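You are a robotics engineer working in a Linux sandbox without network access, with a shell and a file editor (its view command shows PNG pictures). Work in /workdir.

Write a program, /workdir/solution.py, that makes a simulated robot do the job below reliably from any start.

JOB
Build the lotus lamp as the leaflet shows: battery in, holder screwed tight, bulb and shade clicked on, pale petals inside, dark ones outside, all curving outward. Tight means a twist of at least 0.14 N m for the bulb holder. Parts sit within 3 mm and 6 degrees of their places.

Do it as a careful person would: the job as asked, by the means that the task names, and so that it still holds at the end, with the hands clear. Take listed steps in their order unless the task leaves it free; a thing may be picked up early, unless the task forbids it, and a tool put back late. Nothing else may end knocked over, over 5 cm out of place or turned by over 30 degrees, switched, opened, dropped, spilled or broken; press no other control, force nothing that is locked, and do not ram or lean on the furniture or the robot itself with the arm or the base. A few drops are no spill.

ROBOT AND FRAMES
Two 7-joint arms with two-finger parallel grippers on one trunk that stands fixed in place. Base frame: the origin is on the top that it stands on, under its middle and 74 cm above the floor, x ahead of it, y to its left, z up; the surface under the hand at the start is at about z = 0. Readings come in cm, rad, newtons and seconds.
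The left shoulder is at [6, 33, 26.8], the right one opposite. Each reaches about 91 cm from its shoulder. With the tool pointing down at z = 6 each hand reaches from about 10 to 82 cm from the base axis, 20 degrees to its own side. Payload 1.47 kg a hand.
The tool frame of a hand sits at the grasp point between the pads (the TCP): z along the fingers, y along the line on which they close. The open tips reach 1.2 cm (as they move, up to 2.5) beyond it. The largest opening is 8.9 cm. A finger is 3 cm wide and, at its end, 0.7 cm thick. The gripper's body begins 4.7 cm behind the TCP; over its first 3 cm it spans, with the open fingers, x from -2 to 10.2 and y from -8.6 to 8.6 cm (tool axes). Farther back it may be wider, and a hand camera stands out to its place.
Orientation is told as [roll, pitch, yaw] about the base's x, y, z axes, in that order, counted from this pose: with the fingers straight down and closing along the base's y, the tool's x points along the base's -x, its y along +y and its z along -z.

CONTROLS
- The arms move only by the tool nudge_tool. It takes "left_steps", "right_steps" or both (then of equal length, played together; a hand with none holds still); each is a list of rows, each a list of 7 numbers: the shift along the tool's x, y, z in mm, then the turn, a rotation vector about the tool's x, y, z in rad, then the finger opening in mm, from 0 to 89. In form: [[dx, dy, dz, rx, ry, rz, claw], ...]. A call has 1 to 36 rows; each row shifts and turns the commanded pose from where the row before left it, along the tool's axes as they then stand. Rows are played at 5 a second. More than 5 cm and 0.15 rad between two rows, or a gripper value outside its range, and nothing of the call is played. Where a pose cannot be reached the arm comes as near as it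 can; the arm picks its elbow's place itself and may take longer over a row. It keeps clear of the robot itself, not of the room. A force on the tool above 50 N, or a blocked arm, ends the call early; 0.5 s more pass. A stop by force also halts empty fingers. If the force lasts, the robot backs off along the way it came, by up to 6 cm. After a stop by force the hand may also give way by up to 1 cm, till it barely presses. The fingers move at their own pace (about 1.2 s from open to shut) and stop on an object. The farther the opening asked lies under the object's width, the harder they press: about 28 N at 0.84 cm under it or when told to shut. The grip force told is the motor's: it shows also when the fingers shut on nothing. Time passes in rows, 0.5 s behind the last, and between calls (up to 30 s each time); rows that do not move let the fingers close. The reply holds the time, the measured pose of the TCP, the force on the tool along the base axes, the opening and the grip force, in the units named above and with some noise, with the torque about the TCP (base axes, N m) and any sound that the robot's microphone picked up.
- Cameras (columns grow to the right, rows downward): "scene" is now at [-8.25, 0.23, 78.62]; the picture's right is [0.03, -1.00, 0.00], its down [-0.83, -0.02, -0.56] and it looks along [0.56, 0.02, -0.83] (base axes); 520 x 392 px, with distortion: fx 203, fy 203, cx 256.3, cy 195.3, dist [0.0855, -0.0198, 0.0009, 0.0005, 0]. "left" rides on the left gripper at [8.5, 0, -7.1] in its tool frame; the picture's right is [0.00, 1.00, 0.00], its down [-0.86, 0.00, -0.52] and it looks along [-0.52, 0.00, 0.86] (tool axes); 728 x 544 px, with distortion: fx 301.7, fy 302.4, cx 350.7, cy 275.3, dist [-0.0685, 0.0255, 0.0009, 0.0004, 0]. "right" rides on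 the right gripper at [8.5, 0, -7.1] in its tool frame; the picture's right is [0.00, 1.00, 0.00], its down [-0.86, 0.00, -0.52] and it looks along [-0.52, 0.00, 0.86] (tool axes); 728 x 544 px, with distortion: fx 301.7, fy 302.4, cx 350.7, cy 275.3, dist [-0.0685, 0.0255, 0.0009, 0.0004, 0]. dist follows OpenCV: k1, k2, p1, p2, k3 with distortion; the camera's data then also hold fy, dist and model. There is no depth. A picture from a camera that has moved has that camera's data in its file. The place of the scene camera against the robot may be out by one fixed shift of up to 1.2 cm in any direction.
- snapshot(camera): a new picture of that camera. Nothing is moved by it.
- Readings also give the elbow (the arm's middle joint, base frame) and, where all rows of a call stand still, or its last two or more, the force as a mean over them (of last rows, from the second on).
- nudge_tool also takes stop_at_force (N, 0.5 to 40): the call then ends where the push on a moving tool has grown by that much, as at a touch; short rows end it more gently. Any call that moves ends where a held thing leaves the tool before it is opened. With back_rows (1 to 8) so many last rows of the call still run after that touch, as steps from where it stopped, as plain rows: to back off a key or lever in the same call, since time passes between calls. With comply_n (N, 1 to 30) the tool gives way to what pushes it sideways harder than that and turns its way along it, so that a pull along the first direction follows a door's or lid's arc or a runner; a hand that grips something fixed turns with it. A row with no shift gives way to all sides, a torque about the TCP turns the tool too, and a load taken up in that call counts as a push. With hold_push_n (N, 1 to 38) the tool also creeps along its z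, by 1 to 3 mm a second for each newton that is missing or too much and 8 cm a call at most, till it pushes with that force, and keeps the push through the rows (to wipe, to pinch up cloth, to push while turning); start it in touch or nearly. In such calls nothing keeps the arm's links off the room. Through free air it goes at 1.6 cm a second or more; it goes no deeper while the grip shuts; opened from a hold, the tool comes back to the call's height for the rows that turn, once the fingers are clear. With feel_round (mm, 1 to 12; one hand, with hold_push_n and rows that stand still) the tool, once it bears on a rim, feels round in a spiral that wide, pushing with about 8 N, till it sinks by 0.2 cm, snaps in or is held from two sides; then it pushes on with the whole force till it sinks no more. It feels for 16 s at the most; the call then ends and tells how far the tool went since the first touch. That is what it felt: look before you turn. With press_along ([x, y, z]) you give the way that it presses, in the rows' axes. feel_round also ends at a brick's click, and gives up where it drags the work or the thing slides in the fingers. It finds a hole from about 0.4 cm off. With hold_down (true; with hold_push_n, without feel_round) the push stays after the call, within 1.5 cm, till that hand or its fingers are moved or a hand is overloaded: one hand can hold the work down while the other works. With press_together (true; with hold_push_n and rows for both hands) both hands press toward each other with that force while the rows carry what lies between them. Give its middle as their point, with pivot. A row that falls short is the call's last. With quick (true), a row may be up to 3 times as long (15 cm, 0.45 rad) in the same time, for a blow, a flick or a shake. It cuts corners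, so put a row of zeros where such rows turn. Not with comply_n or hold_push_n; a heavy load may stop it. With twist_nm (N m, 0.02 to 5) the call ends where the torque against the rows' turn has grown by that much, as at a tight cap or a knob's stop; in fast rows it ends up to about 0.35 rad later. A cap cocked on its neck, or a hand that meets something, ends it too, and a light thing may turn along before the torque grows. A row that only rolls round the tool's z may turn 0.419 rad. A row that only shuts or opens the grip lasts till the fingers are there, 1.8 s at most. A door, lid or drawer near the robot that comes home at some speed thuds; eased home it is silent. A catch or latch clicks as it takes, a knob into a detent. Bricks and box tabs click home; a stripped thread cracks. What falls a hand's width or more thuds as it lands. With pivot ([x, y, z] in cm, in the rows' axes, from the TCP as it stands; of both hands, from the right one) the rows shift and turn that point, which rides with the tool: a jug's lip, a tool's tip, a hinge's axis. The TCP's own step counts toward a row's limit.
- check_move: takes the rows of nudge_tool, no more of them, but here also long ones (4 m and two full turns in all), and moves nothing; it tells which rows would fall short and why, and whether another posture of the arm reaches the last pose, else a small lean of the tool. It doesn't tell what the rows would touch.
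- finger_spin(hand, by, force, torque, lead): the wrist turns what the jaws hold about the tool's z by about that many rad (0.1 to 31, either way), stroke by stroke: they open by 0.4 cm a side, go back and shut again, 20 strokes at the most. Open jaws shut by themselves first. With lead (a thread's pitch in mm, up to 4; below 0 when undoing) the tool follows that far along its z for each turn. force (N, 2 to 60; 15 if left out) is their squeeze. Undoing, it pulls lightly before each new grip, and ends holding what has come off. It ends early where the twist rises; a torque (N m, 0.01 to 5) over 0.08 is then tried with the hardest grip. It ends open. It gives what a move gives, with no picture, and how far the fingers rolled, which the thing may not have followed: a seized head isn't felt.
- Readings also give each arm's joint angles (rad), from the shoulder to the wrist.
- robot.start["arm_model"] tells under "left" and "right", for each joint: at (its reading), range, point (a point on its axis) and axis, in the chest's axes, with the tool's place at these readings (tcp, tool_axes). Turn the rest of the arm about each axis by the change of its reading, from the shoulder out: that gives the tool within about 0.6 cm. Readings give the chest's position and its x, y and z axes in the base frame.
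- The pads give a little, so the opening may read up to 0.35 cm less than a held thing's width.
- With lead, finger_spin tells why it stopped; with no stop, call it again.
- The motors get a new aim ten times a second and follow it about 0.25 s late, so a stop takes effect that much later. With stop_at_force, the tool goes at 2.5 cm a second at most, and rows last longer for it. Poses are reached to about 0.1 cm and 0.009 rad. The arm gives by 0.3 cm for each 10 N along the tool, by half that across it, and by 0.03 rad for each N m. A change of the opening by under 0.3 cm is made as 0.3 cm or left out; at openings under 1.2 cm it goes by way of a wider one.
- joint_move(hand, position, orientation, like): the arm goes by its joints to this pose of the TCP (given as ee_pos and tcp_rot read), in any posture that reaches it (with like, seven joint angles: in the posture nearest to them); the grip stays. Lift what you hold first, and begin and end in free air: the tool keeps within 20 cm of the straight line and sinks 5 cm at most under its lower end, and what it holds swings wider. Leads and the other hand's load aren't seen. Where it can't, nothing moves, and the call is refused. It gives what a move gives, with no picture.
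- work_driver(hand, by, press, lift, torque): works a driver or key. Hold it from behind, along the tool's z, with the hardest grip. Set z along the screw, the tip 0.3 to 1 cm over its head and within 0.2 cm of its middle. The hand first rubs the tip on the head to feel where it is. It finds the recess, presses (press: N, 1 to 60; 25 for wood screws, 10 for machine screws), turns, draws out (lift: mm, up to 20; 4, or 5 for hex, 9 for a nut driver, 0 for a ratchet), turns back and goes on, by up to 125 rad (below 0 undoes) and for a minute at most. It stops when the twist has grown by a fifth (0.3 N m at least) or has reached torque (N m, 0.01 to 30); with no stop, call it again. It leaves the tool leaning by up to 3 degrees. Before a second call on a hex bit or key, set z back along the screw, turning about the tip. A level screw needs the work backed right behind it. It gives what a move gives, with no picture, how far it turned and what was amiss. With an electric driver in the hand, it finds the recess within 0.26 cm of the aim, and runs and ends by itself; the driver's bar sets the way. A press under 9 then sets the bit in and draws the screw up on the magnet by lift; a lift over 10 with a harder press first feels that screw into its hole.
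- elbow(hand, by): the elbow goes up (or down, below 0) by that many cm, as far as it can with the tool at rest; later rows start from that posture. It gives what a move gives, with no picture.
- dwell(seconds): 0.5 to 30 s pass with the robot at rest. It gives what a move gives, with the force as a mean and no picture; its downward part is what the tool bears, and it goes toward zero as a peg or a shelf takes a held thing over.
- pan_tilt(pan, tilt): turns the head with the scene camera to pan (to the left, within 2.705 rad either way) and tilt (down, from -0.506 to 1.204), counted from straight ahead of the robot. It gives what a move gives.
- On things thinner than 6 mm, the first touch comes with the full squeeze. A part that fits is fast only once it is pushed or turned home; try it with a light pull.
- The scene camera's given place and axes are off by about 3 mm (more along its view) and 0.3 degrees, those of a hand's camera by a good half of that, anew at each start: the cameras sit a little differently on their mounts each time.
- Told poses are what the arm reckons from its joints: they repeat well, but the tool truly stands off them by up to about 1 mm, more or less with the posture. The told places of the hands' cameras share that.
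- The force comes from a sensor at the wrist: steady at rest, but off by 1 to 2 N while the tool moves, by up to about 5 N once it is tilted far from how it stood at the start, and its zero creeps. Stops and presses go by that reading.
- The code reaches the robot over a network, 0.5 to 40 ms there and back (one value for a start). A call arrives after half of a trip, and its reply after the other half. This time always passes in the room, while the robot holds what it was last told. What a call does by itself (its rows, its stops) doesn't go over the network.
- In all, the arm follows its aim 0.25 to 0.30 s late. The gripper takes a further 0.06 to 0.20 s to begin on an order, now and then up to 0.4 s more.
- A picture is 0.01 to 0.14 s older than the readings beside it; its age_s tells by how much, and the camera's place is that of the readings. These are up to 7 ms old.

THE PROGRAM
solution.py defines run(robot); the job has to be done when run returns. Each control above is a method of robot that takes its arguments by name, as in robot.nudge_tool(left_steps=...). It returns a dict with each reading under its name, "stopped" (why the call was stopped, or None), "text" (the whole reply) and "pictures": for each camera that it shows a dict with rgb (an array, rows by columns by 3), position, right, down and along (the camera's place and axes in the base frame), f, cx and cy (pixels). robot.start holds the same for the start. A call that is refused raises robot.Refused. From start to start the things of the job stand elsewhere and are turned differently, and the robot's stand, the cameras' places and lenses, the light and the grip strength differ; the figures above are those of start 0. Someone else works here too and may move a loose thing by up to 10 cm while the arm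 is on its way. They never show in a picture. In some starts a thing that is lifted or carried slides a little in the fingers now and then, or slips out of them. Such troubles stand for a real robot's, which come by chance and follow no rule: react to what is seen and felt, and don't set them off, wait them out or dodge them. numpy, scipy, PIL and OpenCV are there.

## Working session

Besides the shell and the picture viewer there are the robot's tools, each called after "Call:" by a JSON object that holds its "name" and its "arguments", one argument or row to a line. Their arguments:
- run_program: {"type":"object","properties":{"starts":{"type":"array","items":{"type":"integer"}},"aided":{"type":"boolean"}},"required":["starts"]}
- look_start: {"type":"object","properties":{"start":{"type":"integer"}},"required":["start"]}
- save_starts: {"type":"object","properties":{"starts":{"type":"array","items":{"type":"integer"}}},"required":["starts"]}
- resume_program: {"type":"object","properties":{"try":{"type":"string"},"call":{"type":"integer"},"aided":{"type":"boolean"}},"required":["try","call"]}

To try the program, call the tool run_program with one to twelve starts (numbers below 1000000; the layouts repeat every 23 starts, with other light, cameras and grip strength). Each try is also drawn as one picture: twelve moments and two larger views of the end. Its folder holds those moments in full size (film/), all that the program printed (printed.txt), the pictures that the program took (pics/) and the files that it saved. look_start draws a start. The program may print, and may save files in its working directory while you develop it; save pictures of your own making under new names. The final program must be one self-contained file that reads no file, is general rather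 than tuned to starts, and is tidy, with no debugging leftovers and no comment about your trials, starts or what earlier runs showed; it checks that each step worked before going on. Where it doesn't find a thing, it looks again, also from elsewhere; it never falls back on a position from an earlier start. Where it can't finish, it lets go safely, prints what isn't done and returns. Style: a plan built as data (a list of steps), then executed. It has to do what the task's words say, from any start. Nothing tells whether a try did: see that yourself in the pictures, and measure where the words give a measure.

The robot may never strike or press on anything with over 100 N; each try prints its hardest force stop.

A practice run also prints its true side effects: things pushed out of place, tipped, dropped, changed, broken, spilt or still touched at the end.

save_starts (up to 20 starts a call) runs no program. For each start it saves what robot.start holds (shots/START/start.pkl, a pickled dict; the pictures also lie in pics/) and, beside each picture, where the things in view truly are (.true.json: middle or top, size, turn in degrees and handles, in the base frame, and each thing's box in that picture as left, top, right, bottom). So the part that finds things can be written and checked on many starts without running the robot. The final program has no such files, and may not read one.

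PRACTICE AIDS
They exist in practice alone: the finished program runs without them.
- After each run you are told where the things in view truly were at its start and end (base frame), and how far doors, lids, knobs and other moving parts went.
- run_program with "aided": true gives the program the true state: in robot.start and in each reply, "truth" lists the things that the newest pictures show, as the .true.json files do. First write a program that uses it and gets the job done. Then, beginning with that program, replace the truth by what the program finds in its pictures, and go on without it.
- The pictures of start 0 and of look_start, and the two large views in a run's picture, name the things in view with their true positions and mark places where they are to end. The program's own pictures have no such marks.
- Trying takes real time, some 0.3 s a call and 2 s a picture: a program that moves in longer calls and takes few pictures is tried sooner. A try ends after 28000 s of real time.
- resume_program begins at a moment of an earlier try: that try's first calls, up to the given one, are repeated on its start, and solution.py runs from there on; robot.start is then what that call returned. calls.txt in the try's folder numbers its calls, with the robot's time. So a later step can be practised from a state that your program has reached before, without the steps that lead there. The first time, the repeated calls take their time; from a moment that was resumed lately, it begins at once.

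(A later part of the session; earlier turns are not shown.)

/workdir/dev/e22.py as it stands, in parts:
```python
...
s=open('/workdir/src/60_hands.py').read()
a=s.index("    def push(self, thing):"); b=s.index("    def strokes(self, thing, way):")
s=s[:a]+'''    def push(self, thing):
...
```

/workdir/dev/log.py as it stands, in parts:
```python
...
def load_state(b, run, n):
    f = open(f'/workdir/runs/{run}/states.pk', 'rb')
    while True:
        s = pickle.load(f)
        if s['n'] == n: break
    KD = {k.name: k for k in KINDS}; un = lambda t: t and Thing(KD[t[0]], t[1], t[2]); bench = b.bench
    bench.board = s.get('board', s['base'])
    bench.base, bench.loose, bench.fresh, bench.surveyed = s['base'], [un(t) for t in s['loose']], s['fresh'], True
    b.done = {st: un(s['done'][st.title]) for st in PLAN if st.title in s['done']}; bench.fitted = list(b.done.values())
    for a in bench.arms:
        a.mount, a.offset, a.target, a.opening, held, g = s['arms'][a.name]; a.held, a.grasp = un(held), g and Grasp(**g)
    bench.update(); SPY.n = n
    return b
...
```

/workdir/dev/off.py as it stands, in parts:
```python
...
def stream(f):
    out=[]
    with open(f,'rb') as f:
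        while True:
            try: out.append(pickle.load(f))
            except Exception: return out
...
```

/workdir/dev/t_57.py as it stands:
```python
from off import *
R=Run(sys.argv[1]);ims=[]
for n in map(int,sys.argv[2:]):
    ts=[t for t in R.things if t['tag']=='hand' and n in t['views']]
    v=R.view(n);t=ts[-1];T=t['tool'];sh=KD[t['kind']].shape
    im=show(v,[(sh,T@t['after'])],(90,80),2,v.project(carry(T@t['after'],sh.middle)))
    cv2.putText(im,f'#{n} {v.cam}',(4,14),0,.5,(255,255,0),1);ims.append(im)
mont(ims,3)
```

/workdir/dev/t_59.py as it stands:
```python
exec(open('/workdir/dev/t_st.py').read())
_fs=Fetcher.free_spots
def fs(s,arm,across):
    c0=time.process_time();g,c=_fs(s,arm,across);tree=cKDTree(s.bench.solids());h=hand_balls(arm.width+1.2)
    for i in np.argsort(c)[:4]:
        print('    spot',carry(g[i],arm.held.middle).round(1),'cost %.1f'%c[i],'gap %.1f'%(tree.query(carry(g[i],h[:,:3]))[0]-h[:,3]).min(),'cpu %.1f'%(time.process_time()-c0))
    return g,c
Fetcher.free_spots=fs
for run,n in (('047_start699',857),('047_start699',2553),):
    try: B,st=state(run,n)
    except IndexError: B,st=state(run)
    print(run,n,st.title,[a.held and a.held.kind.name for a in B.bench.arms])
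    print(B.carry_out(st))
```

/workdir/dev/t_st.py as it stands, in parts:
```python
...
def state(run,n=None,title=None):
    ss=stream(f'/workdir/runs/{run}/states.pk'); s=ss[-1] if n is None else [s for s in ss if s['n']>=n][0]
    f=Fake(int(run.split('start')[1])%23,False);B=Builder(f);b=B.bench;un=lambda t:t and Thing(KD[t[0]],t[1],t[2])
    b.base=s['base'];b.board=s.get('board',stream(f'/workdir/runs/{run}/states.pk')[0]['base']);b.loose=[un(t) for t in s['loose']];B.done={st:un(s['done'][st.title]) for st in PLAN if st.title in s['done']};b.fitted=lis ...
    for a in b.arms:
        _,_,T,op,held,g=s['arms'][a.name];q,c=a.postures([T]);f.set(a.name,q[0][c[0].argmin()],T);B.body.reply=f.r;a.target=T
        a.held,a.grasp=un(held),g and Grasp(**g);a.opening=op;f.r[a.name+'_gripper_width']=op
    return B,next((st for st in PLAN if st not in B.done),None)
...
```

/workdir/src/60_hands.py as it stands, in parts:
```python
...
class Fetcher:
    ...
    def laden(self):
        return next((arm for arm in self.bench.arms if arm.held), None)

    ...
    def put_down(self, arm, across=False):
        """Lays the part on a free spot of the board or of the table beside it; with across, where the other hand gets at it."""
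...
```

```bash
cd /workdir && sed -n 2486,2580p runs/047_start699/log.txt | grep -v -E "best_of|snap " | sed -E 's/q\[[^]]*\]//' | cut -c1-230
```

```text
RES ==== dark petal in socket 2 t1266.5 n857 cpu99
#858 t1268.6 joint R [39.99, -38.09, 28.01] [-0.002, 0.005, -2.685] F[0.7, -0.7, 0.6] w8.88 g0.2 T0.0   
RES pick left dark petal [37.21 44.46  1.41] w1.6/3.0 at[ 0.   -2.37  0.96] tilt0.33 m1.22 endFalse
#859 t1273.8 joint L [44.13, 48.24, 13.53] [-0.326, -0.002, -0.056] F[0.5, -0.4, 0.3] w8.88 g0.1 T0.0   
RES   pick s0.79 fill0.87 d[-0.24  0.04 -0.18] r[ 1. -0. -1.] err[-0.13  0.1  -0.07] dtilt-0 dyaw-0
RES   pick s0.71 fill0.87 d[ 0.06 -0.05 -0.17] r[5. 0. 0.] err[-0.1  -0.06 -0.56] dtilt42 dyaw180
#861 t1275.4 nudge L [44.14, 48.26, 13.53] [-0.326, -0.002, -0.056] F[0.6, -0.8, 0.6] w2.97 g0.0 T-0.01   
#862 t1276.8 nudge L [43.79, 46.1, 7.19] [-0.316, 0.007, -0.056] F[0.6, -0.4, 0.3] w2.97 g0.0 T-0.01   
RES   pick s0.78 fill0.86 d[-0.01 -0.    0.04] r[-0. -0. -1.] err[-0.14  0.1  -0.03] dtilt-0 dyaw-0
RES   pick s0.64 fill0.85 d[-0.05  0.01 -0.  ] r[15. -2. -5.] err[-0.22  0.   -0.36] dtilt52 dyaw-180
#864 t1277.6 nudge L [43.73, 45.68, 6.5] [-0.295, 0.007, -0.056] F[1.2, -0.6, 0.5] w2.97 g0.0 T-0.03   
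#865 t1280.6 nudge L [43.68, 44.69, 3.12] [-0.295, 0.003, -0.056] F[0.4, -0.5, 0.3] w2.97 g0.0 T0.0  {'stop_at_force': 4} 
RES   feel short0.00 F[ 0.4 -0.5  0.3]
#866 t1282.3 nudge L [43.69, 44.69, 3.11] [-0.295, 0.003, -0.056] F[0.3, -0.5, 0.3] w1.6 g13.7 T0.01   
RES   squeeze True w1.6/1.60 g13.7
#867 t1283.6 nudge L [43.65, 44.64, 5.12] [-0.295, 0.003, -0.056] F[0.5, -0.6, 0.2] w1.6 g13.1 T-0.01  {'stop_at_force': 7} 
#868 t1284.8 nudge L [44.06, 48.27, 14.53] [-0.324, 0.003, -0.054] F[0.7, -0.4, 0.6] w1.6 g13.3 T-0.02   
RES put_down {'across': True}
#869 t1289.2 joint L [56.39, -6.38, 16.2] [-0.327, -0.003, 2.04] F[0.2, -0.7, -1.1] w1.6 g13.1 T0.05   
#870 t1290.1 nudge L [56.5, -6.3, 8.26] [-0.324, 0.002, 2.044] F[2.8, -0.5, 1.7] w1.6 g13.4 T0.08   
#871 t1291.3 nudge L [56.55, -6.23, 7.67] [-0.319, 0.002, 2.046] F[2.2, 0.4, -0.2] w1.6 g13.5 T0.0  {'stop_at_force': 3} stopped in row 3 (left hand): the force on the tool changed by as much as was asked; the commanded pose now l
RES   feel short3.52 F[ 2.2  0.4 -0.2]
dark petal in socket 2: something is in the way of laying the dark petal down
RES !!!! Changed something is in the way of laying the dark petal down 
#872 t1293.3 nudge L [54.08, -7.53, 15.3] [-0.328, -0.004, 2.044] F[0.3, -0.8, -1.0] w1.6 g12.8 T0.06   
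#873 t1295.3 joint L [40.01, 38.12, 27.95] [-0.004, 0.0, 2.803] F[0.3, -0.8, -0.3] w1.6 g13.4 T0.01   
#874 t1297.9 joint R [52.91, -23.66, 21.06] [0.229, 0.445, -1.492] F[0.3, 0.5, 0.3] w8.88 g0.0 T0.01   
#876 t1299.7 nudge R [57.5, -21.99, 20.9] [-0.058, 0.454, -2.377] F[0.3, 0.0, 0.7] w8.88 g0.2 T0.02   
#878 t1301.1 nudge R [57.47, -10.13, 21.81] [0.121, 0.293, -2.316] F[0.3, -0.4, 0.9] w8.88 g0.1 T0.02   
#880 t1302.9 nudge R [52.9, -11.79, 22.33] [0.211, 0.225, -1.503] F[0.5, 0.2, 0.5] w8.88 g0.0 T0.01   
RES stock [ 59.95 -12.06] [0, 0, 0, 0, 0, 3] cpu101 mem249
RES hand_over
#882 t1305.8 joint R [40.03, -38.04, 28.0] [0.0, 0.002, -1.881] F[0.4, -0.1, 0.6] w8.88 g0.1 T0.01   
#883 t1308.4 joint L [44.03, 29.06, 20.78] [0.003, 0.326, 1.578] F[0.9, -0.5, 0.3] w1.6 g13.7 T-0.02   
RES   hand_over.make_out 1v s0.75 foot[-0.03  0.02  0.09] r[-1.  0.  0.] err[-0.05 -0.07  0.03] dtilt-0 dyaw-1
#885 t1311.8 joint R [44.11, 10.88, 26.95] [-1.012, -0.012, -3.142] F[-0.7, 2.0, -0.6] w8.88 g0.2 T-0.09   
#886 t1313.6 nudge R [44.13, 10.87, 26.92] [-1.012, -0.014, -3.142] F[-0.6, 2.1, -0.7] w2.16 g0.1 T-0.08   
RES   measure.make_out 1v s0.76 foot[-0.01 -0.01  0.03] r[ 0.  0. -0.] err[0.05 0.03 0.03] dtilt-0 dyaw-0
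RES   measure.make_out 1v s0.86 foot[-0.18  0.04  0.04] r[ 1. -0. -0.] err[-0.08  0.15 -0.09] dtilt0 dyaw-0
RES   measure.make_out 2v s0.78 foot[ 0.03 -0.01 -0.04] r[ 2. -0. -0.] err[ 0.02 -0.02  0.04] dtilt0 dyaw0
RES   measure.make_out 2v s0.78 foot[ 0.04  0.01 -0.06] r[ 2. -1. -0.] err[ 0.02 -0.02  0.04] dtilt0 dyaw0
RES   measure.make_out 2v s0.77 foot[ 0.2  -0.05 -0.07] r[ 0. -0. -0.] err[ 0.02 -0.01  0.04] dtilt0 dyaw0
#888 t1314.5 nudge R [44.08, 13.1, 25.41] [-1.024, 0.01, -3.131] F[-0.4, 1.7, -0.6] w2.16 g0.2 T-0.06   
#889 t1317.2 nudge R [44.01, 16.73, 23.21] [-1.024, 0.012, -3.129] F[-0.3, 1.8, -0.5] w2.16 g0.0 T-0.05  {'stop_at_force': 4} 
RES   feel short0.00 F[-0.3  1.8 -0.5]
#890 t1318.6 nudge R [44.02, 16.73, 23.22] [-1.026, 0.009, -3.131] F[-0.3, 2.0, -0.4] w0.53 g27.0 T-0.12   
RES   squeeze True w0.53/0.55 g27.0
#891 t1319.8 nudge L [44.02, 29.04, 20.8] [0.0, 0.326, 1.569] F[0.6, -0.5, 0.0] w3.11 g0.0 T-0.01   
#892 t1320.5 nudge L [44.0, 29.99, 23.63] [-0.002, 0.326, 1.569] F[0.7, -0.6, 0.2] w3.11 g0.1 T-0.01   
#893 t1322.0 nudge L [44.03, 31.62, 28.37] [-0.003, 0.326, 1.567] F[0.6, -0.3, 0.2] w8.85 g0.1 T-0.01   
RES   measure.make_out 1v s0.86 foot[-0.05  0.15  0.04] r[-0.  0.  0.] err[-0.07 -0.05 -0.07] dtilt0 dyaw0
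RES   measure.make_out 1v s0.79 foot[-0.06  0.14  0.01] r[-0. -0. -2.] err[-0.01 -0.06 -0.04] dtilt0 dyaw1
RES   measure.make_out 2v s0.84 foot[-0.04  0.16  0.06] r[-1.  1. -1.] err[-0.07 -0.02 -0.06] dtilt-0 dyaw0
RES   measure.make_out 2v s0.84 foot[0.01 0.01 0.02] r[-0.  0. -1.] err[-0.07 -0.02 -0.06] dtilt-0 dyaw0
RES   measure.make_out 2v s0.84 foot[0.02 0.02 0.05] r[-0.  1.  1.] err[-0.07 -0.02 -0.06] dtilt-0 dyaw0
RES bring n895
dark petal in socket 2: the right hand finds no way to the lamp
RES !!!! Awkward the right hand finds no way to the lamp 
RES put_down {}
#896 t1326.8 nudge R [57.82, 11.78, 20.54] [-0.799, 0.0, 2.609] F[0.3, 1.1, 0.6] w0.53 g26.5 T-0.04   
#897 t1327.9 nudge R [58.42, 11.92, 15.71] [-0.797, 0.04, 2.616] F[5.4, 3.7, 42.0] w0.53 g26.1 T0.09   
dark petal in socket 2: the right hand fell short: None
RES !!!! Trouble the right hand fell short: None 
#898 t1330.0 nudge R [54.87, 6.84, 18.07] [-0.799, 0.0, 2.611] F[0.4, 1.1, 0.6] w0.53 g26.5 T-0.04   
RES put_down {}
#899 t1331.7 nudge R [57.72, 11.84, 20.45] [-0.798, 0.0, 2.62] F[0.2, 1.0, 0.3] w0.53 g27.2 T-0.05   
#900 t1332.8 nudge R [57.75, 12.07, 13.72] [-0.794, 0.009, 2.613] F[-3.2, 2.2, 15.0] w0.53 g26.6 T-0.27   
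dark petal in socket 2: the right hand fell short: None
RES !!!! Trouble the right hand fell short: None 
#901 t1334.8 nudge R [54.86, 6.85, 18.12] [-0.799, 0.0, 2.62] F[0.6, 1.0, 0.1] w0.53 g26.3 T-0.01   
RES put_down {}
#902 t1336.4 nudge R [57.66, 11.81, 20.45] [-0.805, 0.0, 2.621] F[0.1, 1.1, 0.2] w0.53 g26.3 T-0.07   
#903 t1337.5 nudge R [57.88, 12.15, 14.45] [-0.794, 0.021, 2.62] F[-0.6, 3.1, 26.0] w0.53 g26.6 T-0.14   
dark petal in socket 2: the right hand fell short: None
RES !!!! Trouble the right hand fell short: None 
#904 t1339.5 nudge R [54.88, 6.84, 18.06] [-0.806, 0.002, 2.62] F[0.2, 1.0, 0.4] w0.53 g26.1 T-0.05   
RES put_down {}
#905 t1341.2 nudge R [57.73, 11.89, 20.49] [-0.799, -0.002, 2.616] F[0.3, 0.9, 0.4] w0.53 g26.6 T-0.03   
#906 t1342.3 nudge R [57.84, 12.22, 14.46] [-0.787, 0.021, 2.621] F[0.7, 4.5, 25.6] w0.53 g26.6 T-0.07   
dark petal in socket 2: the right hand fell short: None
RES !!!! Trouble the right hand fell short: None 
gave up early
RES end cpu106 mem249
```

```bash
cd /workdir/dev && python - <<'EOF' 2>&1 | cut -c1-200
exec(open('/workdir/dev/t_59.py').read().split('for run,n in')[0])
import random
random.seed(1)
for run in ['047_start699','047_start692','047_start705','047_start710','047_start712']:
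    ss=stream(f'/workdir/runs/{run}/states.pk')
    held=[s['n'] for s in ss if any(a[4] for a in s['arms'].values())]
    for n in [held[-1],held[len(held)//2],held[2]]:
        B,st=state(run,n);arm=B.fetcher.laden()
        if not arm: continue
        print(run,n,st and st.title,arm.name,arm.held.kind.name)
        B.fetcher.put_down(arm);print('  ->',B.bench.loose[-1].middle.round(1))
EOF
```

```text
047_start699 903 dark petal in socket 2 right dark petal
    spot [ 60.  -12.1   5.2] cost -18.3 gap 6.0 cpu 2.6
    spot [ 60.  -12.1   5.2] cost -18.3 gap 8.1 cpu 2.6
    spot [ 60.  -12.1   5.2] cost -18.3 gap 4.2 cpu 2.6
    spot [60.  13.9  5.2] cost -18.3 gap 4.4 cpu 2.6
  -> [ 60.  -12.1   5.2]
047_start699 680 pale petal in socket 8 left pale petal
    spot [ 59.9 -16.1   4.5] cost -18.3 gap 3.8 cpu 3.0
    spot [ 59.9 -18.1   4.5] cost -18.3 gap 3.3 cpu 3.0
    spot [ 59.9 -18.1   4.5] cost -18.3 gap 3.8 cpu 3.0
    spot [ 59.9 -18.1   4.5] cost -18.3 gap 2.9 cpu 3.0
  -> [ 59.9 -20.1   4.5]
047_start699 199 bulb clicked on right bulb
    spot [ 59.9 -34.1   3.2] cost -18.0 gap 3.2 cpu 2.4
    spot [ 59.9 -34.1   3.2] cost -18.0 gap 3.5 cpu 2.4
    spot [ 59.9 -34.1   3.2] cost -18.0 gap 3.2 cpu 2.4
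    spot [ 59.9 -34.1   3.2] cost -18.0 gap 3.3 cpu 2.4
  -> [ 57.9 -36.1   3.2]
047_start692 990 dark petal in socket 8 right dark petal
    spot [ 60.  -17.    5.2] cost -18.0 gap 5.9 cpu 2.2
    spot [ 60.  -17.    5.2] cost -18.0 gap 8.0 cpu 2.2
    spot [ 60.  -17.    5.2] cost -18.0 gap 4.2 cpu 2.2
    spot [ 60.  -19.    5.2] cost -17.9 gap 4.1 cpu 2.2
  -> [ 60.  -17.    5.2]
047_start692 550 pale petal in socket 6 right pale petal
    spot [ 34.  -39.    1.8] cost -18.6 gap 3.1 cpu 2.8
    spot [ 34.  -39.    1.8] cost -18.6 gap 3.6 cpu 2.8
    spot [ 60.  -19.    1.8] cost -18.4 gap 2.0 cpu 2.8
    spot [ 60.  -17.    1.8] cost -18.4 gap 4.0 cpu 2.8
  -> [ 34.  -39.    1.8]
047_start692 173 bulb clicked on left bulb
    spot [58.  27.   3.2] cost -18.2 gap 3.1 cpu 1.9
    spot [58.  27.   3.2] cost -18.2 gap 3.0 cpu 1.9
    spot [60.  27.   3.2] cost -18.2 gap 4.5 cpu 1.9
    spot [60.  27.   3.2] cost -18.2 gap 3.9 cpu 1.9
  -> [58.  27.   3.2]
047_start705 1005 dark petal in socket 8 right dark petal
    spot [ 60.  -11.9   5.2] cost -18.0 gap 5.9 cpu 2.3
    spot [ 60.  -11.9   5.2] cost -18.0 gap 8.0 cpu 2.3
    spot [ 60.  -11.9   5.2] cost -18.0 gap 4.1 cpu 2.3
    spot [ 60.  -13.9   5.2] cost -17.9 gap 4.1 cpu 2.3
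  -> [ 60.  -11.9   5.2]
047_start705 571 pale petal in socket 6 left pale petal
    spot [ 58.  -13.9   4.5] cost -18.4 gap 5.7 cpu 3.2
    spot [ 58.  -13.9   4.5] cost -18.4 gap 6.7 cpu 3.2
    spot [ 60.  -11.9   4.5] cost -18.3 gap 3.7 cpu 3.2
    spot [ 60.  -11.9   4.5] cost -18.3 gap 7.6 cpu 3.2
  -> [ 58.  -11.9   4.5]
047_start705 229 bulb clicked on right bulb
    spot [ 60.1 -23.9   3.2] cost -18.2 gap 3.2 cpu 2.5
    spot [ 60.1 -23.9   3.2] cost -18.2 gap 3.3 cpu 2.5
    spot [ 60.1 -23.9   3.2] cost -18.2 gap 3.5 cpu 2.5
    spot [ 60.1 -23.9   3.2] cost -18.2 gap 3.2 cpu 2.5
  -> [ 60.1 -23.9   3.2]
047_start710 1005 dark petal in socket 8 right dark petal
    spot [ 60.  -17.    5.2] cost -18.0 gap 5.9 cpu 2.2
    spot [ 60.  -17.    5.2] cost -18.0 gap 8.0 cpu 2.2
    spot [ 60.  -17.    5.2] cost -18.0 gap 4.1 cpu 2.2
    spot [ 60.  -19.    5.2] cost -17.9 gap 4.1 cpu 2.2
  -> [ 60.  -17.    5.2]
047_start710 526 pale petal in socket 4 left pale petal
    spot [60.  27.   4.5] cost -18.0 gap 3.6 cpu 3.5
    spot [60.  27.   4.5] cost -18.0 gap 3.0 cpu 3.5
    spot [60.  29.   4.5] cost -18.0 gap 3.6 cpu 3.5
    spot [60.  29.   4.5] cost -18.0 gap 5.4 cpu 3.5
  -> [60.  29.   4.5]
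047_start710 190 bulb clicked on right bulb
    spot [ 52.  -17.    3.2] cost -16.5 gap 3.1 cpu 2.4
    spot [ 52.  -17.    3.2] cost -16.3 gap 2.8 cpu 2.4
    spot [58.   5.   3.2] cost -16.2 gap 3.2 cpu 2.4
    spot [ 50.  -17.    3.2] cost -16.1 gap 3.0 cpu 2.4
  -> [ 52.  -17.    3.2]
047_start712 1031 dark petal in socket 8 right dark petal
    spot [ 60.  -12.1   5.2] cost -18.0 gap 6.0 cpu 2.2
    spot [ 60.  -12.1   5.2] cost -18.0 gap 8.0 cpu 2.2
    spot [ 60.  -12.1   5.2] cost -18.0 gap 4.1 cpu 2.2
    spot [60.  13.9  5.2] cost -18.0 gap 4.5 cpu 2.2
  -> [ 60.  -12.1   5.2]
047_start712 617 pale petal in socket 8 left pale petal
    spot [ 58.  -14.1   4.6] cost -18.4 gap 5.7 cpu 3.4
    spot [ 58.  -14.1   4.6] cost -18.4 gap 6.7 cpu 3.4
    spot [ 60.  -12.1   4.6] cost -18.3 gap 3.8 cpu 3.4
    spot [ 60.  -12.1   4.6] cost -18.3 gap 7.6 cpu 3.4
  -> [ 58.  -12.1   4.6]
047_start712 196 bulb clicked on right bulb
    spot [ 59.9 -28.1   3.2] cost -18.1 gap 3.3 cpu 2.8
    spot [ 59.9 -28.1   3.2] cost -18.1 gap 3.7 cpu 2.8
    spot [ 59.9 -28.1   3.2] cost -18.1 gap 3.4 cpu 2.8
    spot [ 59.9 -28.1   3.2] cost -18.1 gap 3.5 cpu 2.8
  -> [ 59.9 -30.1   3.2]
```

```bash
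cd /workdir/dev && python t_57.py 047_start705 227 229; grep -n -A28 "==== bulb" ../runs/047_start705/log.txt | grep -v -E "best_of|snap " | sed -E 's/q\[[^]]*\]//' | cut -c1-200 | head -5; grep -E "make_out|steady|lowered|bear|feel_round|====" ../runs/047_start705/log.txt | sed -n '/==== bulb/,/==== shade/p' | cut -c1-170
```

```text
992:RES ==== bulb clicked on t320.6 n177 cpu45
993-#178 t323.6 joint R [39.92, -38.12, 28.01] [-0.003, 0.002, 2.003] F[0.2, 0.2, 0.3] w6.77 g0.1 T0.0   
994-RES pick left bulb [31.78 20.97  1.88] w1.9/3.3 at[-1.82  0.06  3.39] tilt0.30 m1.20 endFalse
995-#179 t325.9 nudge L [33.99, 20.6, 14.28] [-0.002, -0.298, 2.985] F[0.2, 0.3, -0.3] w8.88 g0.0 T0.03   
997-RES   pick s0.58 fill0.79 d[-0.03 -0.04 -0.07] r[ 1.  3. -0.] 
RES ==== bulb clicked on t320.6 n177 cpu45
RES   hand_over.make_out 1v s0.77 foot[-0.18 -0.   -0.13] r[-0. -8.  0.] 
RES   measure.make_out 1v s0.79 foot[-0.04  0.    0.  ] r[-0. -1. -0.] 
RES   measure.make_out 1v s0.83 foot[ 0.15  0.01 -0.06] r[-0.  0. -0.] 
RES   measure.make_out 2v s0.77 foot[ 0.04  0.02 -0.07] r[ 0.  0. -0.] 
RES   measure.make_out 2v s0.78 foot[ 0.08  0.01 -0.07] r[ 0.  1. -0.] 
RES   measure.make_out 2v s0.77 foot[-0.1   0.01 -0.01] r[ 0.  0. -0.] 
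RES   measure.make_out 1v s0.74 foot[ 0.19 -0.01  0.03] r[-0. -1.  0.] 
RES   measure.make_out 1v s0.40 foot[-0.03 -0.18 -0.07] r[ 4. -1. -0.] 
RES   measure.make_out 2v s0.47 foot[ 0.07 -0.03 -0.05] r[0. 0. 0.] 
RES   measure.make_out 2v s0.49 foot[-0.13 -0.02 -0.07] r[ 1. -0.  0.] 
RES   measure.make_out 2v s0.46 foot[0.1  0.07 0.01] r[-2.  1.  0.] 
RES   measure.make_out 1v s0.42 foot[-0.31  0.04 -0.08] r[-1. -3.  0.] 
RES   measure.make_out 1v s0.45 foot[0.18 0.   0.1 ] r[0. 3. 0.] 
RES   measure.make_out 2v s0.41 foot[-0.22  0.05  0.04] r[-1. -0.  0.] 
RES   measure.make_out 2v s0.40 foot[-0.08  0.02  0.11] r[-0.  0. -0.] 
RES   measure.make_out 2v s0.41 foot[-0.37  0.06 -0.05] r[-2. -3.  0.] 
RES   look_ahead.steady 1v s0.36 foot[-0.01 -0.   -0.01] r[ 0. -0.  0.] 
RES   look_ahead.steady 1v s0.42 foot[-0.17  0.06  0.02] r[-1. -2.  0.] 
RES   look_ahead.steady 1v s0.36 foot[-0. -0.  0.] r[ 0. -0.  0.] 
RES   look_ahead.steady 1v s0.43 foot[-0.16  0.06 -0.  ] r[-1. -2.  0.] 
RES   bear [0.02 0.06 1.07] F[-1.3  0.2  6. ]
RES feel_round
#241 t421.2 nudge R [44.15, 2.17, 11.37] [-0.028, -0.009, 1.854] F[-0.1, 0.4, 3.1] w1.88 g17.6 T-0.01 q[ 0.75  0.28 -0.01  2.04 -0.    0.79  2.04] {'hold_push_n': 8, 'fee
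RES   lowered [-0.3   0.35 -0.16] F[-0.1  0.4  3.1] w1.88
RES   bear [0.02 0.05 0.76] F[-0.5 -0.2 13.8]
RES ==== shade clicked on t443.0 n259 cpu54
```

View /workdir/dev/v/a.png

```text
The path /workdir/dev/v/a.png does not exist. Please provide a valid path.
```

```bash
cd /workdir && cat src/20_shapes.py src/30_views.py; cat dev/t_57.py
```

```text
# ---------------------------------------------------------------------------- shapes

# Each material's range of purpleness, warmth and lightness (logarithms, see View.colours).
MATERIALS = {
    'pale': ((0.3, 0.98), (-0.15, 0.4), (4.2, 9)),
    'dark': ((0.9, 9), (0.0, 0.7), (3.0, 9)),
    'tab': ((-0.4, 0.05), (0.54, 1.15), (3.8, 9)),
    'brass': ((-9, -0.28), (0.25, 9), (3.0, 9)),
    'flame': ((-9, -0.28), (0.35, 1.25), (4.45, 9)),
    'blue': ((-0.15, 0.35), (-9, 0.08), (3.0, 4.9)),
    'white': ((-0.22, 0.14), (-0.15, 0.31), (4.95, 9)),
    'steel': ((-0.22, 0.14), (-0.15, 0.33), (4.25, 9)),
    'black': ((-0.3, 0.16), (-0.15, 0.6), (0, 4.3)),
}
NAMES = list(MATERIALS)
RANGES = np.array(list(MATERIALS.values()), np.float32)


def likeness(colours, material):
    """How well the colours fit a material (a name, or one number for each colour), from 0 to 1."""
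    limits = RANGES[NAMES.index(material) if isinstance(material, str) else material]
    inside = np.minimum(colours - limits[..., 0], limits[..., 1] - colours)
    return np.clip(0.5 + inside / np.float32([0.25, 0.16, 0.4]), 0, 1).prod(-1)


class Shape:
    """A solid made of rings of points along its z axis, with a material for each band between two rings."""

    def __init__(self, rings, materials):
        rings = np.asarray(rings, float)
        count, around = rings.shape[:2]
        index = np.arange(count * around).reshape(count, around)
        beside = np.roll(index, -1, 1)
        self.points = rings.reshape(-1, 3)
        self.faces = np.stack([index[:-1], beside[:-1], beside[1:], index[1:]], -1).reshape(-1, 4)
        self.materials = np.repeat([NAMES.index(name) for name in materials], around)
        a, b, c, d = self.points[self.faces].transpose(1, 0, 2)
        self.centres, self.normals = (a + b + c + d) / 4, unit(np.cross(c - a, d - b))
        self.middle = (self.points.min(0) + self.points.max(0)) / 2

        edges = np.r_[np.stack([index[1:-1], beside[1:-1], index[:-2], index[1:-1]], -1).reshape(-1, 4),
                      np.stack([beside[:-1], beside[1:], index[:-1], beside[:-1]], -1).reshape(-1, 4)]
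        lengths = np.linalg.norm(self.points[edges[:, 0]] - self.points[edges[:, 1]], axis=1)
        counts = np.ceil(lengths / 0.35 - 0.05).astype(int)
        share = np.concatenate([(np.arange(n) + 0.5) / n for n in counts if n])[:, None]
        edges = np.repeat(edges, counts, 0)
        first, last = self.points[edges[:, 0]], self.points[edges[:, 1]]
        self.marks, self.runs, self.sides = first + share * (last - first), unit(last - first), edges[:, 2:]

        spans = np.linalg.norm(b - a, axis=1) + np.linalg.norm(c - d, axis=1)
        skin = [self.marks] + [np.linspace(a[i] + s * (d[i] - a[i]), b[i] + s * (c[i] - b[i]), int(spans[i]) + 2)
                               for i in np.flatnonzero(spans > 1.6) for s in (0.25, 0.75)]
        skin = np.concatenate(skin)
        self.skin = skin[np.unique(np.round(skin / 0.4), axis=0, return_index=True)[1]]


def turned(profile, around=20):
    """A round solid from (height, radius, material of the band up to there)."""
    circle = np.array([heading(angle) for angle in np.arange(around) * 2 * np.pi / around])
    return Shape([z * EZ + r * circle for z, r, _ in profile], [material for *_, material in profile[1:]])


def box_ring(centre, half_width, half_depth, normal=EY):
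    return [centre + x * half_width * EX + y * half_depth * normal for x, y in ((1, 1), (-1, 1), (-1, -1), (1, -1))]


class Petal(Shape):
    """A petal: z runs from the end of its tab toward the tip, x across, and the blade bends toward y."""

    TAB = 2.42
    STATIONS = (0, 0.1, 0.2, 0.3, 0.4, 0.5, 0.6, 0.7, 0.8, 0.88, 0.95, 1)
    WIDTHS = (0.51, 0.72, 0.87, 0.975, 1, 0.99, 0.935, 0.83, 0.67, 0.49, 0.29, 0.09)

    def __init__(self, material, rise, bend, half_width):
        self.material, self.rise, self.bend, self.half_width = material, rise, bend, half_width
        rings = [box_ring(0 * EZ, 0, 0), box_ring(0 * EZ, 0.8, 0.4), box_ring(self.TAB * EZ, 0.8, 0.4)]
        for share, width in zip(self.STATIONS, self.WIDTHS):
            section = self.section(share)
            rings.append(box_ring(section[:3, 3], width * half_width, 0.175, section[:3, 1]))
        super().__init__(rings + [box_ring(section[:3, 3], 0, 0)], ['tab'] * 3 + [material] * len(self.STATIONS))

    def section(self, share):
        """The frame on the blade's midline, at this share of the way from its root to its tip."""
        return aim((0, 1.49 * self.bend * np.cos(1.49 * share), self.rise), EX,
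                   (0, 0.08 + self.bend * np.sin(1.49 * share), self.TAB + share * self.rise))


PALE, DARK = Petal('pale', 9.0, 2.46, 2.22), Petal('dark', 10.2, 4.2, 2.7)
BATTERY = turned([(0, 0, None), (0, 1.52, 'steel'), (0.6, 1.52, 'steel'), (2.8, 1.52, 'blue'), (3.4, 1.52, 'steel'),
                  (3.4, 0, 'steel')])
HOLDER = turned([(0, 0, None), (0, 2.4, 'black'), (3.1, 2.4, 'black'), (3.1, 1.78, 'black'), (3.9, 1.78, 'brass'),
                 (3.9, 0.52, 'brass'), (3.9, 0, 'black')])
BULB = turned([(0, 0, None), (0, 0.4, 'steel'), (0.8, 0.4, 'steel'), (0.8, 0.81, 'white'), (1.95, 0.81, 'white'),
               (2.4, 0.98, 'flame'), (2.9, 0.99, 'flame'), (3.7, 0.65, 'flame'), (4.57, 0.18, 'flame'),
               (4.57, 0, 'flame')], 14)
SHADE = turned([(0, 0, None), (0, 1.92, 'steel'), (0, 2.26, 'white'), (5.82, 2.26, 'white'), (6.6, 1.35, 'white'),
                (6.6, 0, 'white')], 24)


def hand_boxes(width):
    """Boxes (low corner, high corner) round the fingers, the gripper's body and the camera, in the tool frame."""
    tip, half = tip_reach(width), width / 2
    finger = np.array([[(-1.5, 0, -4), (1.5, 0.7, 0)], [(-0.9, 0.7, -4), (0.9, 1.25, -0.8)],
                       [(-1.5, 0.2, -6.3), (1.5, 1.9, -4)], [(-1.2, 1.9, -7.5), (1.2, 3.3, -4.7)],
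                       [(-1.2, 3.3, -9), (1.2, 5, -5.6)]]) + (0, half, tip)
    body = [[(-2.6, -5.6, -7.7), (2.6, 5.6, -4.7)], [(-4, -5.6, -16), (4, 5.6, -7.2)], [(5.5, -2.4, -11), (10.4, 2.4, -5.6)]]
    return np.r_[finger, np.sort(finger * (1, -1, 1), 1), body]


def box_gaps(boxes, points):
    """Each point's distance from the nearest box; below zero inside."""
    over = np.maximum(boxes[:, 0] - points[..., None, :], points[..., None, :] - boxes[:, 1])
    return (np.linalg.norm(np.maximum(over, 0), axis=-1) + np.minimum(over.max(-1), 0)).min(-1)


def sweep(boxes, points, margin):
    """How far the boxes go along x until they come within the margin of each point in their way, and until they are past it."""
    over = np.maximum(boxes[:, 0] - points[:, None], points[:, None] - boxes[:, 1])
    point, box = np.nonzero(over[..., 1:].max(-1) < margin)
    return points[point, 0] - boxes[box, 1, 0] - margin, points[point, 0] - boxes[box, 0, 0] + margin


def box_corners(boxes):
    return np.stack([boxes[:, pick, (0, 1, 2)] for pick in itertools.product((0, 1), repeat=3)], 1)


# ---------------------------------------------------------------------------- pictures

WOOD = np.float32([-0.13, 0.43, 5.0])
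SHADOW = 1.2


class View:
    """A picture of a hand camera, with the pose that it was taken from."""

    def __init__(self, picture, offset=np.zeros(3), mount=np.eye(4)):
        axes = np.array([picture['right'], picture['down'], picture['along']], float).T
        self.told = frame(spin(unspin(axes)), picture['position'] + offset)
        self.pose = self.told @ mount
        self.rgb, self.tint = picture['rgb'], np.zeros(3, np.float32)
        self.lens = np.array([[picture['f'], 0, picture['cx']], [0, picture['fy'], picture['cy']], [0, 0, 1]])
        self.dist = np.array(picture['dist'], float)
        self.framed = np.zeros(self.rgb.shape[:2], np.uint8)
        self.framed[5:495, 5:-5] = 1          # the gripper's body fills the rows below
        self.free, self.hands, self.slack, self.shadow = self.framed.copy(), [], 0.06, 0.0

    place = property(lambda self: self.pose[:3, 3])

    def project(self, points):
        local = (points - self.place) @ self.pose[:3, :3]
        depth = np.maximum(local[..., 2], 0.1)
        x, y = np.clip(local[..., 0] / depth, -2, 2), np.clip(local[..., 1] / depth, -2, 2)
        k1, k2, p1, p2, k3 = self.dist
        r = x * x + y * y
        grow = 1 + r * (k1 + r * (k2 + r * k3)) + 2 * (p1 * y + p2 * x)
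        return np.stack([self.lens[0, 0] * (x * grow + p2 * r) + self.lens[0, 2],
                         self.lens[1, 1] * (y * grow + p1 * r) + self.lens[1, 2]], -1)

    def rays(self, pixels):
        flat = cv2.undistortPoints(np.array(pixels, float).reshape(-1, 1, 2), self.lens, self.dist)[:, 0]
        return unit(np.c_[flat, np.ones(len(flat))] @ self.pose[:3, :3].T)

    def at_height(self, pixels, z):
        rays = self.rays(pixels)
        return self.place + rays * ((z - self.place[2]) / np.minimum(rays[:, 2], -0.05))[:, None]

    def colours(self, pixels=None):
        """Purpleness, warmth and lightness at the pixels, or everywhere."""
        rgb = self.rgb if pixels is None else sample(self.rgb, pixels)
        mix = np.float32([[1, 1, 1 / 3], [-2, 0, 1 / 3], [1, -1, 1 / 3]])
        return np.log(rgb + np.float32(8)) @ mix - self.tint

    def balance(self, board):
        """Takes out the picture's exposure and colour cast, judged by these points on the wooden board."""
        pixels = self.project(board)
        self.tint = np.zeros(3, np.float32)
        colours = self.colours(pixels)
        wood = (sample(self.free, pixels) > 0) & (np.abs(colours - WOOD) < (0.2, 0.22, 0.9)).all(1)
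        nearest = np.argsort(np.linalg.norm(board[wood] - self.place, axis=1))[:500]
        if len(nearest) > 40:
            self.tint = np.median(colours[wood][nearest], 0) - WOOD

    def sees(self, points):
        """Whether the points are in the picture, with no hand before them."""
        seen = sample(self.framed, self.project(points)) > 0
        for boxes, pose in self.hands:
            eye, spots = carry(inverse(pose), self.place), carry(inverse(pose), points)
            cuts = (boxes + [[-0.12], [0.12]] - eye) / (spots - eye + 1e-9)[:, None, None]
            seen &= (np.maximum(cuts.min(2).max(-1), 0) > np.minimum(cuts.max(2).min(-1), 1)).all(1)
        return seen

    def add_hand(self, pose, width, own):
        boxes = hand_boxes(width)[:10 if own else None]
        self.hands.append((boxes, pose))
        for corners in carry(pose, box_corners(boxes)):
            if ((corners - self.place) @ self.pose[:3, 2]).min() > 1:
                cv2.fillConvexPoly(self.free, cv2.convexHull(self.project(corners).astype(np.int32)), 0)

    def behind(self, things):
        """The same picture without what these things hide."""
        view, mask = copy.copy(self), np.zeros_like(self.free)
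        for thing in things:
            if ((thing.points - self.place) @ self.pose[:3, 2]).min() > 1:
                mask |= paint(self, thing.kind.shape, thing.pose)[0]
        mask = cv2.dilate(mask, np.ones((3, 3))) == 0
        view.free, view.framed = self.free * mask, self.framed * mask
        return view

    def within(self, pose, slack):
        """The same picture, placed in the frame of a hand whose pose is known to within the slack.

        What that hand holds may lie in the shadow of its fingers.
        """
        view = copy.copy(self)
        view.pose, view.slack, view.shadow = inverse(pose) @ self.pose, slack, SHADOW
        view.hands = [(boxes, inverse(pose) @ hand) for boxes, hand in self.hands]
        return view


def sample(image, pixels):
    """The image's values at these places; zero outside of it."""
    if not pixels.size:
        return np.zeros(pixels.shape[:-1] + image.shape[2:], image.dtype)
    grid = pixels.astype(np.float32).reshape(-1, pixels.shape[-2], 2)
    return cv2.remap(image, grid, None, cv2.INTER_LINEAR).reshape(pixels.shape[:-1] + image.shape[2:])


def paint(view, shape, pose):
    """A picture of the shape's materials (numbered from 1), and how squarely each face is turned to the camera."""
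    to_camera = carry(inverse(pose), view.place) - shape.centres
    facing = np.sum(unit(to_camera) * shape.normals, 1)
    front = facing > 0
    corners = np.round(view.project(carry(pose, shape.points)) * 8).astype(np.int32)[shape.faces]
    image = np.zeros(view.free.shape, np.uint8)
    for face in np.flatnonzero(front)[np.argsort(-np.sum(to_camera[front] ** 2, 1))]:
        cv2.fillConvexPoly(image, corners[face], int(shape.materials[face]) + 1, 8, 3)
    return image, facing


def outline(view, shape, pose):
    """The shape's visible edges: points, their pixels, their outward normals in the picture, and the material inside."""
    image, facing = paint(view, shape, pose)
    front, (one, two) = facing > 0, shape.sides.T
    rim = front[one] != front[two]
    seam = front[one] & front[two] & (facing[one] + facing[two] > 0.5) & (shape.materials[one] != shape.materials[two])
    marks = np.flatnonzero(rim | seam)
    one, two = one[marks], two[marks]
    inner = np.where(front[one] & (~front[two] | (shape.materials[one] < shape.materials[two])), one, two)
    outward = np.where(rim[marks, None], shape.normals[one] + shape.normals[two],
                       shape.centres[one + two - inner] - shape.centres[inner])
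    spots = shape.marks[marks]
    pixels, ahead, out = view.project(carry(pose, [spots, spots + 0.1 * shape.runs[marks], spots + 0.05 * outward]))
    normals = unit(ahead - pixels) @ [[0, 1], [-1, 0]]
    normals *= np.sign(np.sum(normals * (out - pixels), 1, keepdims=True))
    material = shape.materials[inner]
    within, without = sample(image, np.round([pixels - 1.2 * normals, pixels + 2 * normals]))
    keep = (within == material + 1) & (without != material + 1) & view.sees(carry(pose, spots))
    return spots[keep], pixels[keep], normals[keep], material[keep]


def find_edges(view, pixels, normals, material, reach):
    """Where along each normal the material ends, in pixels, and how clear that edge is.

    With no material it looks for the end of a yellow gleam.
    """
    steps = np.arange(-reach - 3, reach + 3.1, 0.5)
    line = pixels[:, None] + steps[:, None] * normals[:, None]
    rgb = ndimage.gaussian_filter1d(sample(view.rgb, line).astype(np.float32), 1.2 if material is None else 2, 1)
    change = (rgb[:, 4:-6] - rgb[:, 6:-4]) / (rgb[:, 5:-5].mean(-1, keepdims=True) + 40)
    if material is None:
        contrast = np.maximum(change @ np.float32([0.5, 0.5, -0.5]), 0)
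        clarity = np.sqrt(contrast)
    else:
        grey, colours = change.mean(-1), view.colours(line)
        like, lit = (likeness(colours + np.float32([0, 0, light]), material[:, None]) for light in (0, view.shadow))
        contrast = np.sqrt(0.5 * grey ** 2 + 4 * ((change - grey[..., None]) ** 2).sum(-1))
        clarity = np.sqrt(contrast) * (0.15 + np.maximum(like, lit)[:, :-10]) * (1 - 0.6 * like[:, 10:])
    peak = (contrast[:, 1:-1] >= contrast[:, :-2]) & (contrast[:, 1:-1] >= contrast[:, 2:])
    steps, clarity = steps[6:-6], clarity[:, 1:-1] * peak
    rows, best = np.arange(len(pixels)), np.argmax(clarity * np.exp(-0.5 * (steps / reach) ** 2), 1)
    before, at, after = (contrast[rows, best + k] for k in range(3))
    fine = np.clip(0.25 * (before - after) / np.minimum(before - 2 * at + after, -1e-6), -0.5, 0.5)
    return steps[best] + fine, np.minimum(clarity[rows, best] / 0.3, 1)


def twist(change):
    return frame(spin(change[3:]), change[:3])


NUDGES = np.array([twist(0.01 * row) for row in np.eye(7, 6, -1)])


def refine(shape, pose, views, reaches=(7, 5, 3, 2, 2), play=(1.5, 0.4), edges=outline):
    """Moves the shape until its outline lies on the edges in the views.

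    play is how far its place and its turn may be off. Returns the pose and the share of the outline that was found.
    """
    centre, count = shift(*shape.middle), 6 + 2 * len(views)
    slack = [view.slack * view.lens[0, 0] / np.linalg.norm(carry(pose, shape.middle) - view.place) for view in views]
    stiffness = 1 / np.r_[np.repeat(play, 6 // len(play)), np.repeat(slack, 2)] ** 2
    total, support = np.zeros(count), 0.0
    for reach in reaches:
        slopes, offsets, clarities = [], [], []
        for i, view in enumerate(views):
            spots, pixels, normals, material = edges(view, shape, pose)
            if len(spots):
                moved = pose @ centre @ NUDGES @ inverse(centre)
                moved = view.project(spots @ moved[:, :3, :3].transpose(0, 2, 1) + moved[:, None, :3, 3])
                own = slice(6 + 2 * i, 8 + 2 * i)
                slope = np.zeros((len(spots), count))
                slope[:, :6], slope[:, own] = 100 * np.sum((moved[1:] - moved[0]) * normals, -1).T, normals
                offset, clarity = find_edges(view, pixels + total[own], normals, material, reach)
                slopes.append(slope)
                offsets.append(offset)
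                clarities.append(clarity)
        if sum(map(len, offsets)) < 15:
            return pose, 0.0
        slope, offset, clarity = map(np.concatenate, (slopes, offsets, clarities))
        change = np.zeros(count)
        for scale in np.geomspace(reach, reach / 3.5, 5):
            weight = 0.3 * clarity ** 2 / (1 + ((offset - slope @ change) / scale) ** 2) ** 2
            change = np.linalg.solve((slope.T * weight) @ slope + np.diag(stiffness),
                                     slope.T @ (weight * offset) - stiffness * total)
        pose, total = pose @ centre @ twist(change[:6]) @ inverse(centre), total + change
        support = np.mean(clarity / (1 + (offset - slope @ change) ** 2))
    return pose, float(support)


from off import *
R=Run(sys.argv[1]);ims=[]
for n in map(int,sys.argv[2:]):
    ts=[t for t in R.things if t['tag']=='hand' and n in t['views']]
    v=R.view(n);t=ts[-1];T=t['tool'];sh=KD[t['kind']].shape
    im=show(v,[(sh,T@t['after'])],(90,80),2,v.project(carry(T@t['after'],sh.middle)))
    cv2.putText(im,f'#{n} {v.cam}',(4,14),0,.5,(255,255,0),1);ims.append(im)
mont(ims,3)
```

```bash
cd /workdir/dev && grep -n "def mont" -A8 off.py; ls -t v 2>/dev/null | head; ls -t /workdir/v | head -3; sed -n '/==== bulb/,/==== shade/p' ../runs/047_start705/log.txt | grep -E "snap " | cut -c1-80
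```

```text
17:def mont(ims,cols,out='a'):
18-    h=max(i.shape[0] for i in ims);w=max(i.shape[1] for i in ims)
19-    ims=[cv2.copyMakeBorder(i,0,h-i.shape[0],0,w-i.shape[1],0) for i in ims]
20-    while len(ims)%cols: ims.append(np.zeros_like(ims[0]))
21-    cv2.imwrite(f'/workdir/v/{out}.png',np.vstack([np.hstack(ims[i:i+cols]) for i in range(0,len(ims),cols)]))
22-def fit_shape(make,x,sig,groups,iters=(8,6,4,3,2,2,2),psig=(3,3,3,.5,.5,.5)):
23-    """groups: [(pose,[views])]; returns x, poses"""
24-    x=np.array(x,float);x0=x.copy();poses=[g[0] for g in groups];n=len(x)
25-    for reach in iters:
a.png
b.png
c.png
#180 snap left cpu46
#183 snap left cpu46
#195 snap left cpu46
#197 snap left cpu46
#199 snap left cpu47
#201 snap left cpu47
#203 snap left cpu52
#206 snap left cpu52
#213 snap left cpu53
#216 snap right cpu53
#223 snap left cpu53
#224 snap right cpu53
#227 snap right cpu53
#229 snap left cpu53
#232 snap right cpu54
#234 snap right cpu54
#245 snap right cpu54
```

```bash
cd /workdir/dev && python t_57.py 047_start705 216 223 224 227 229 232
```

```text
(no output)
```

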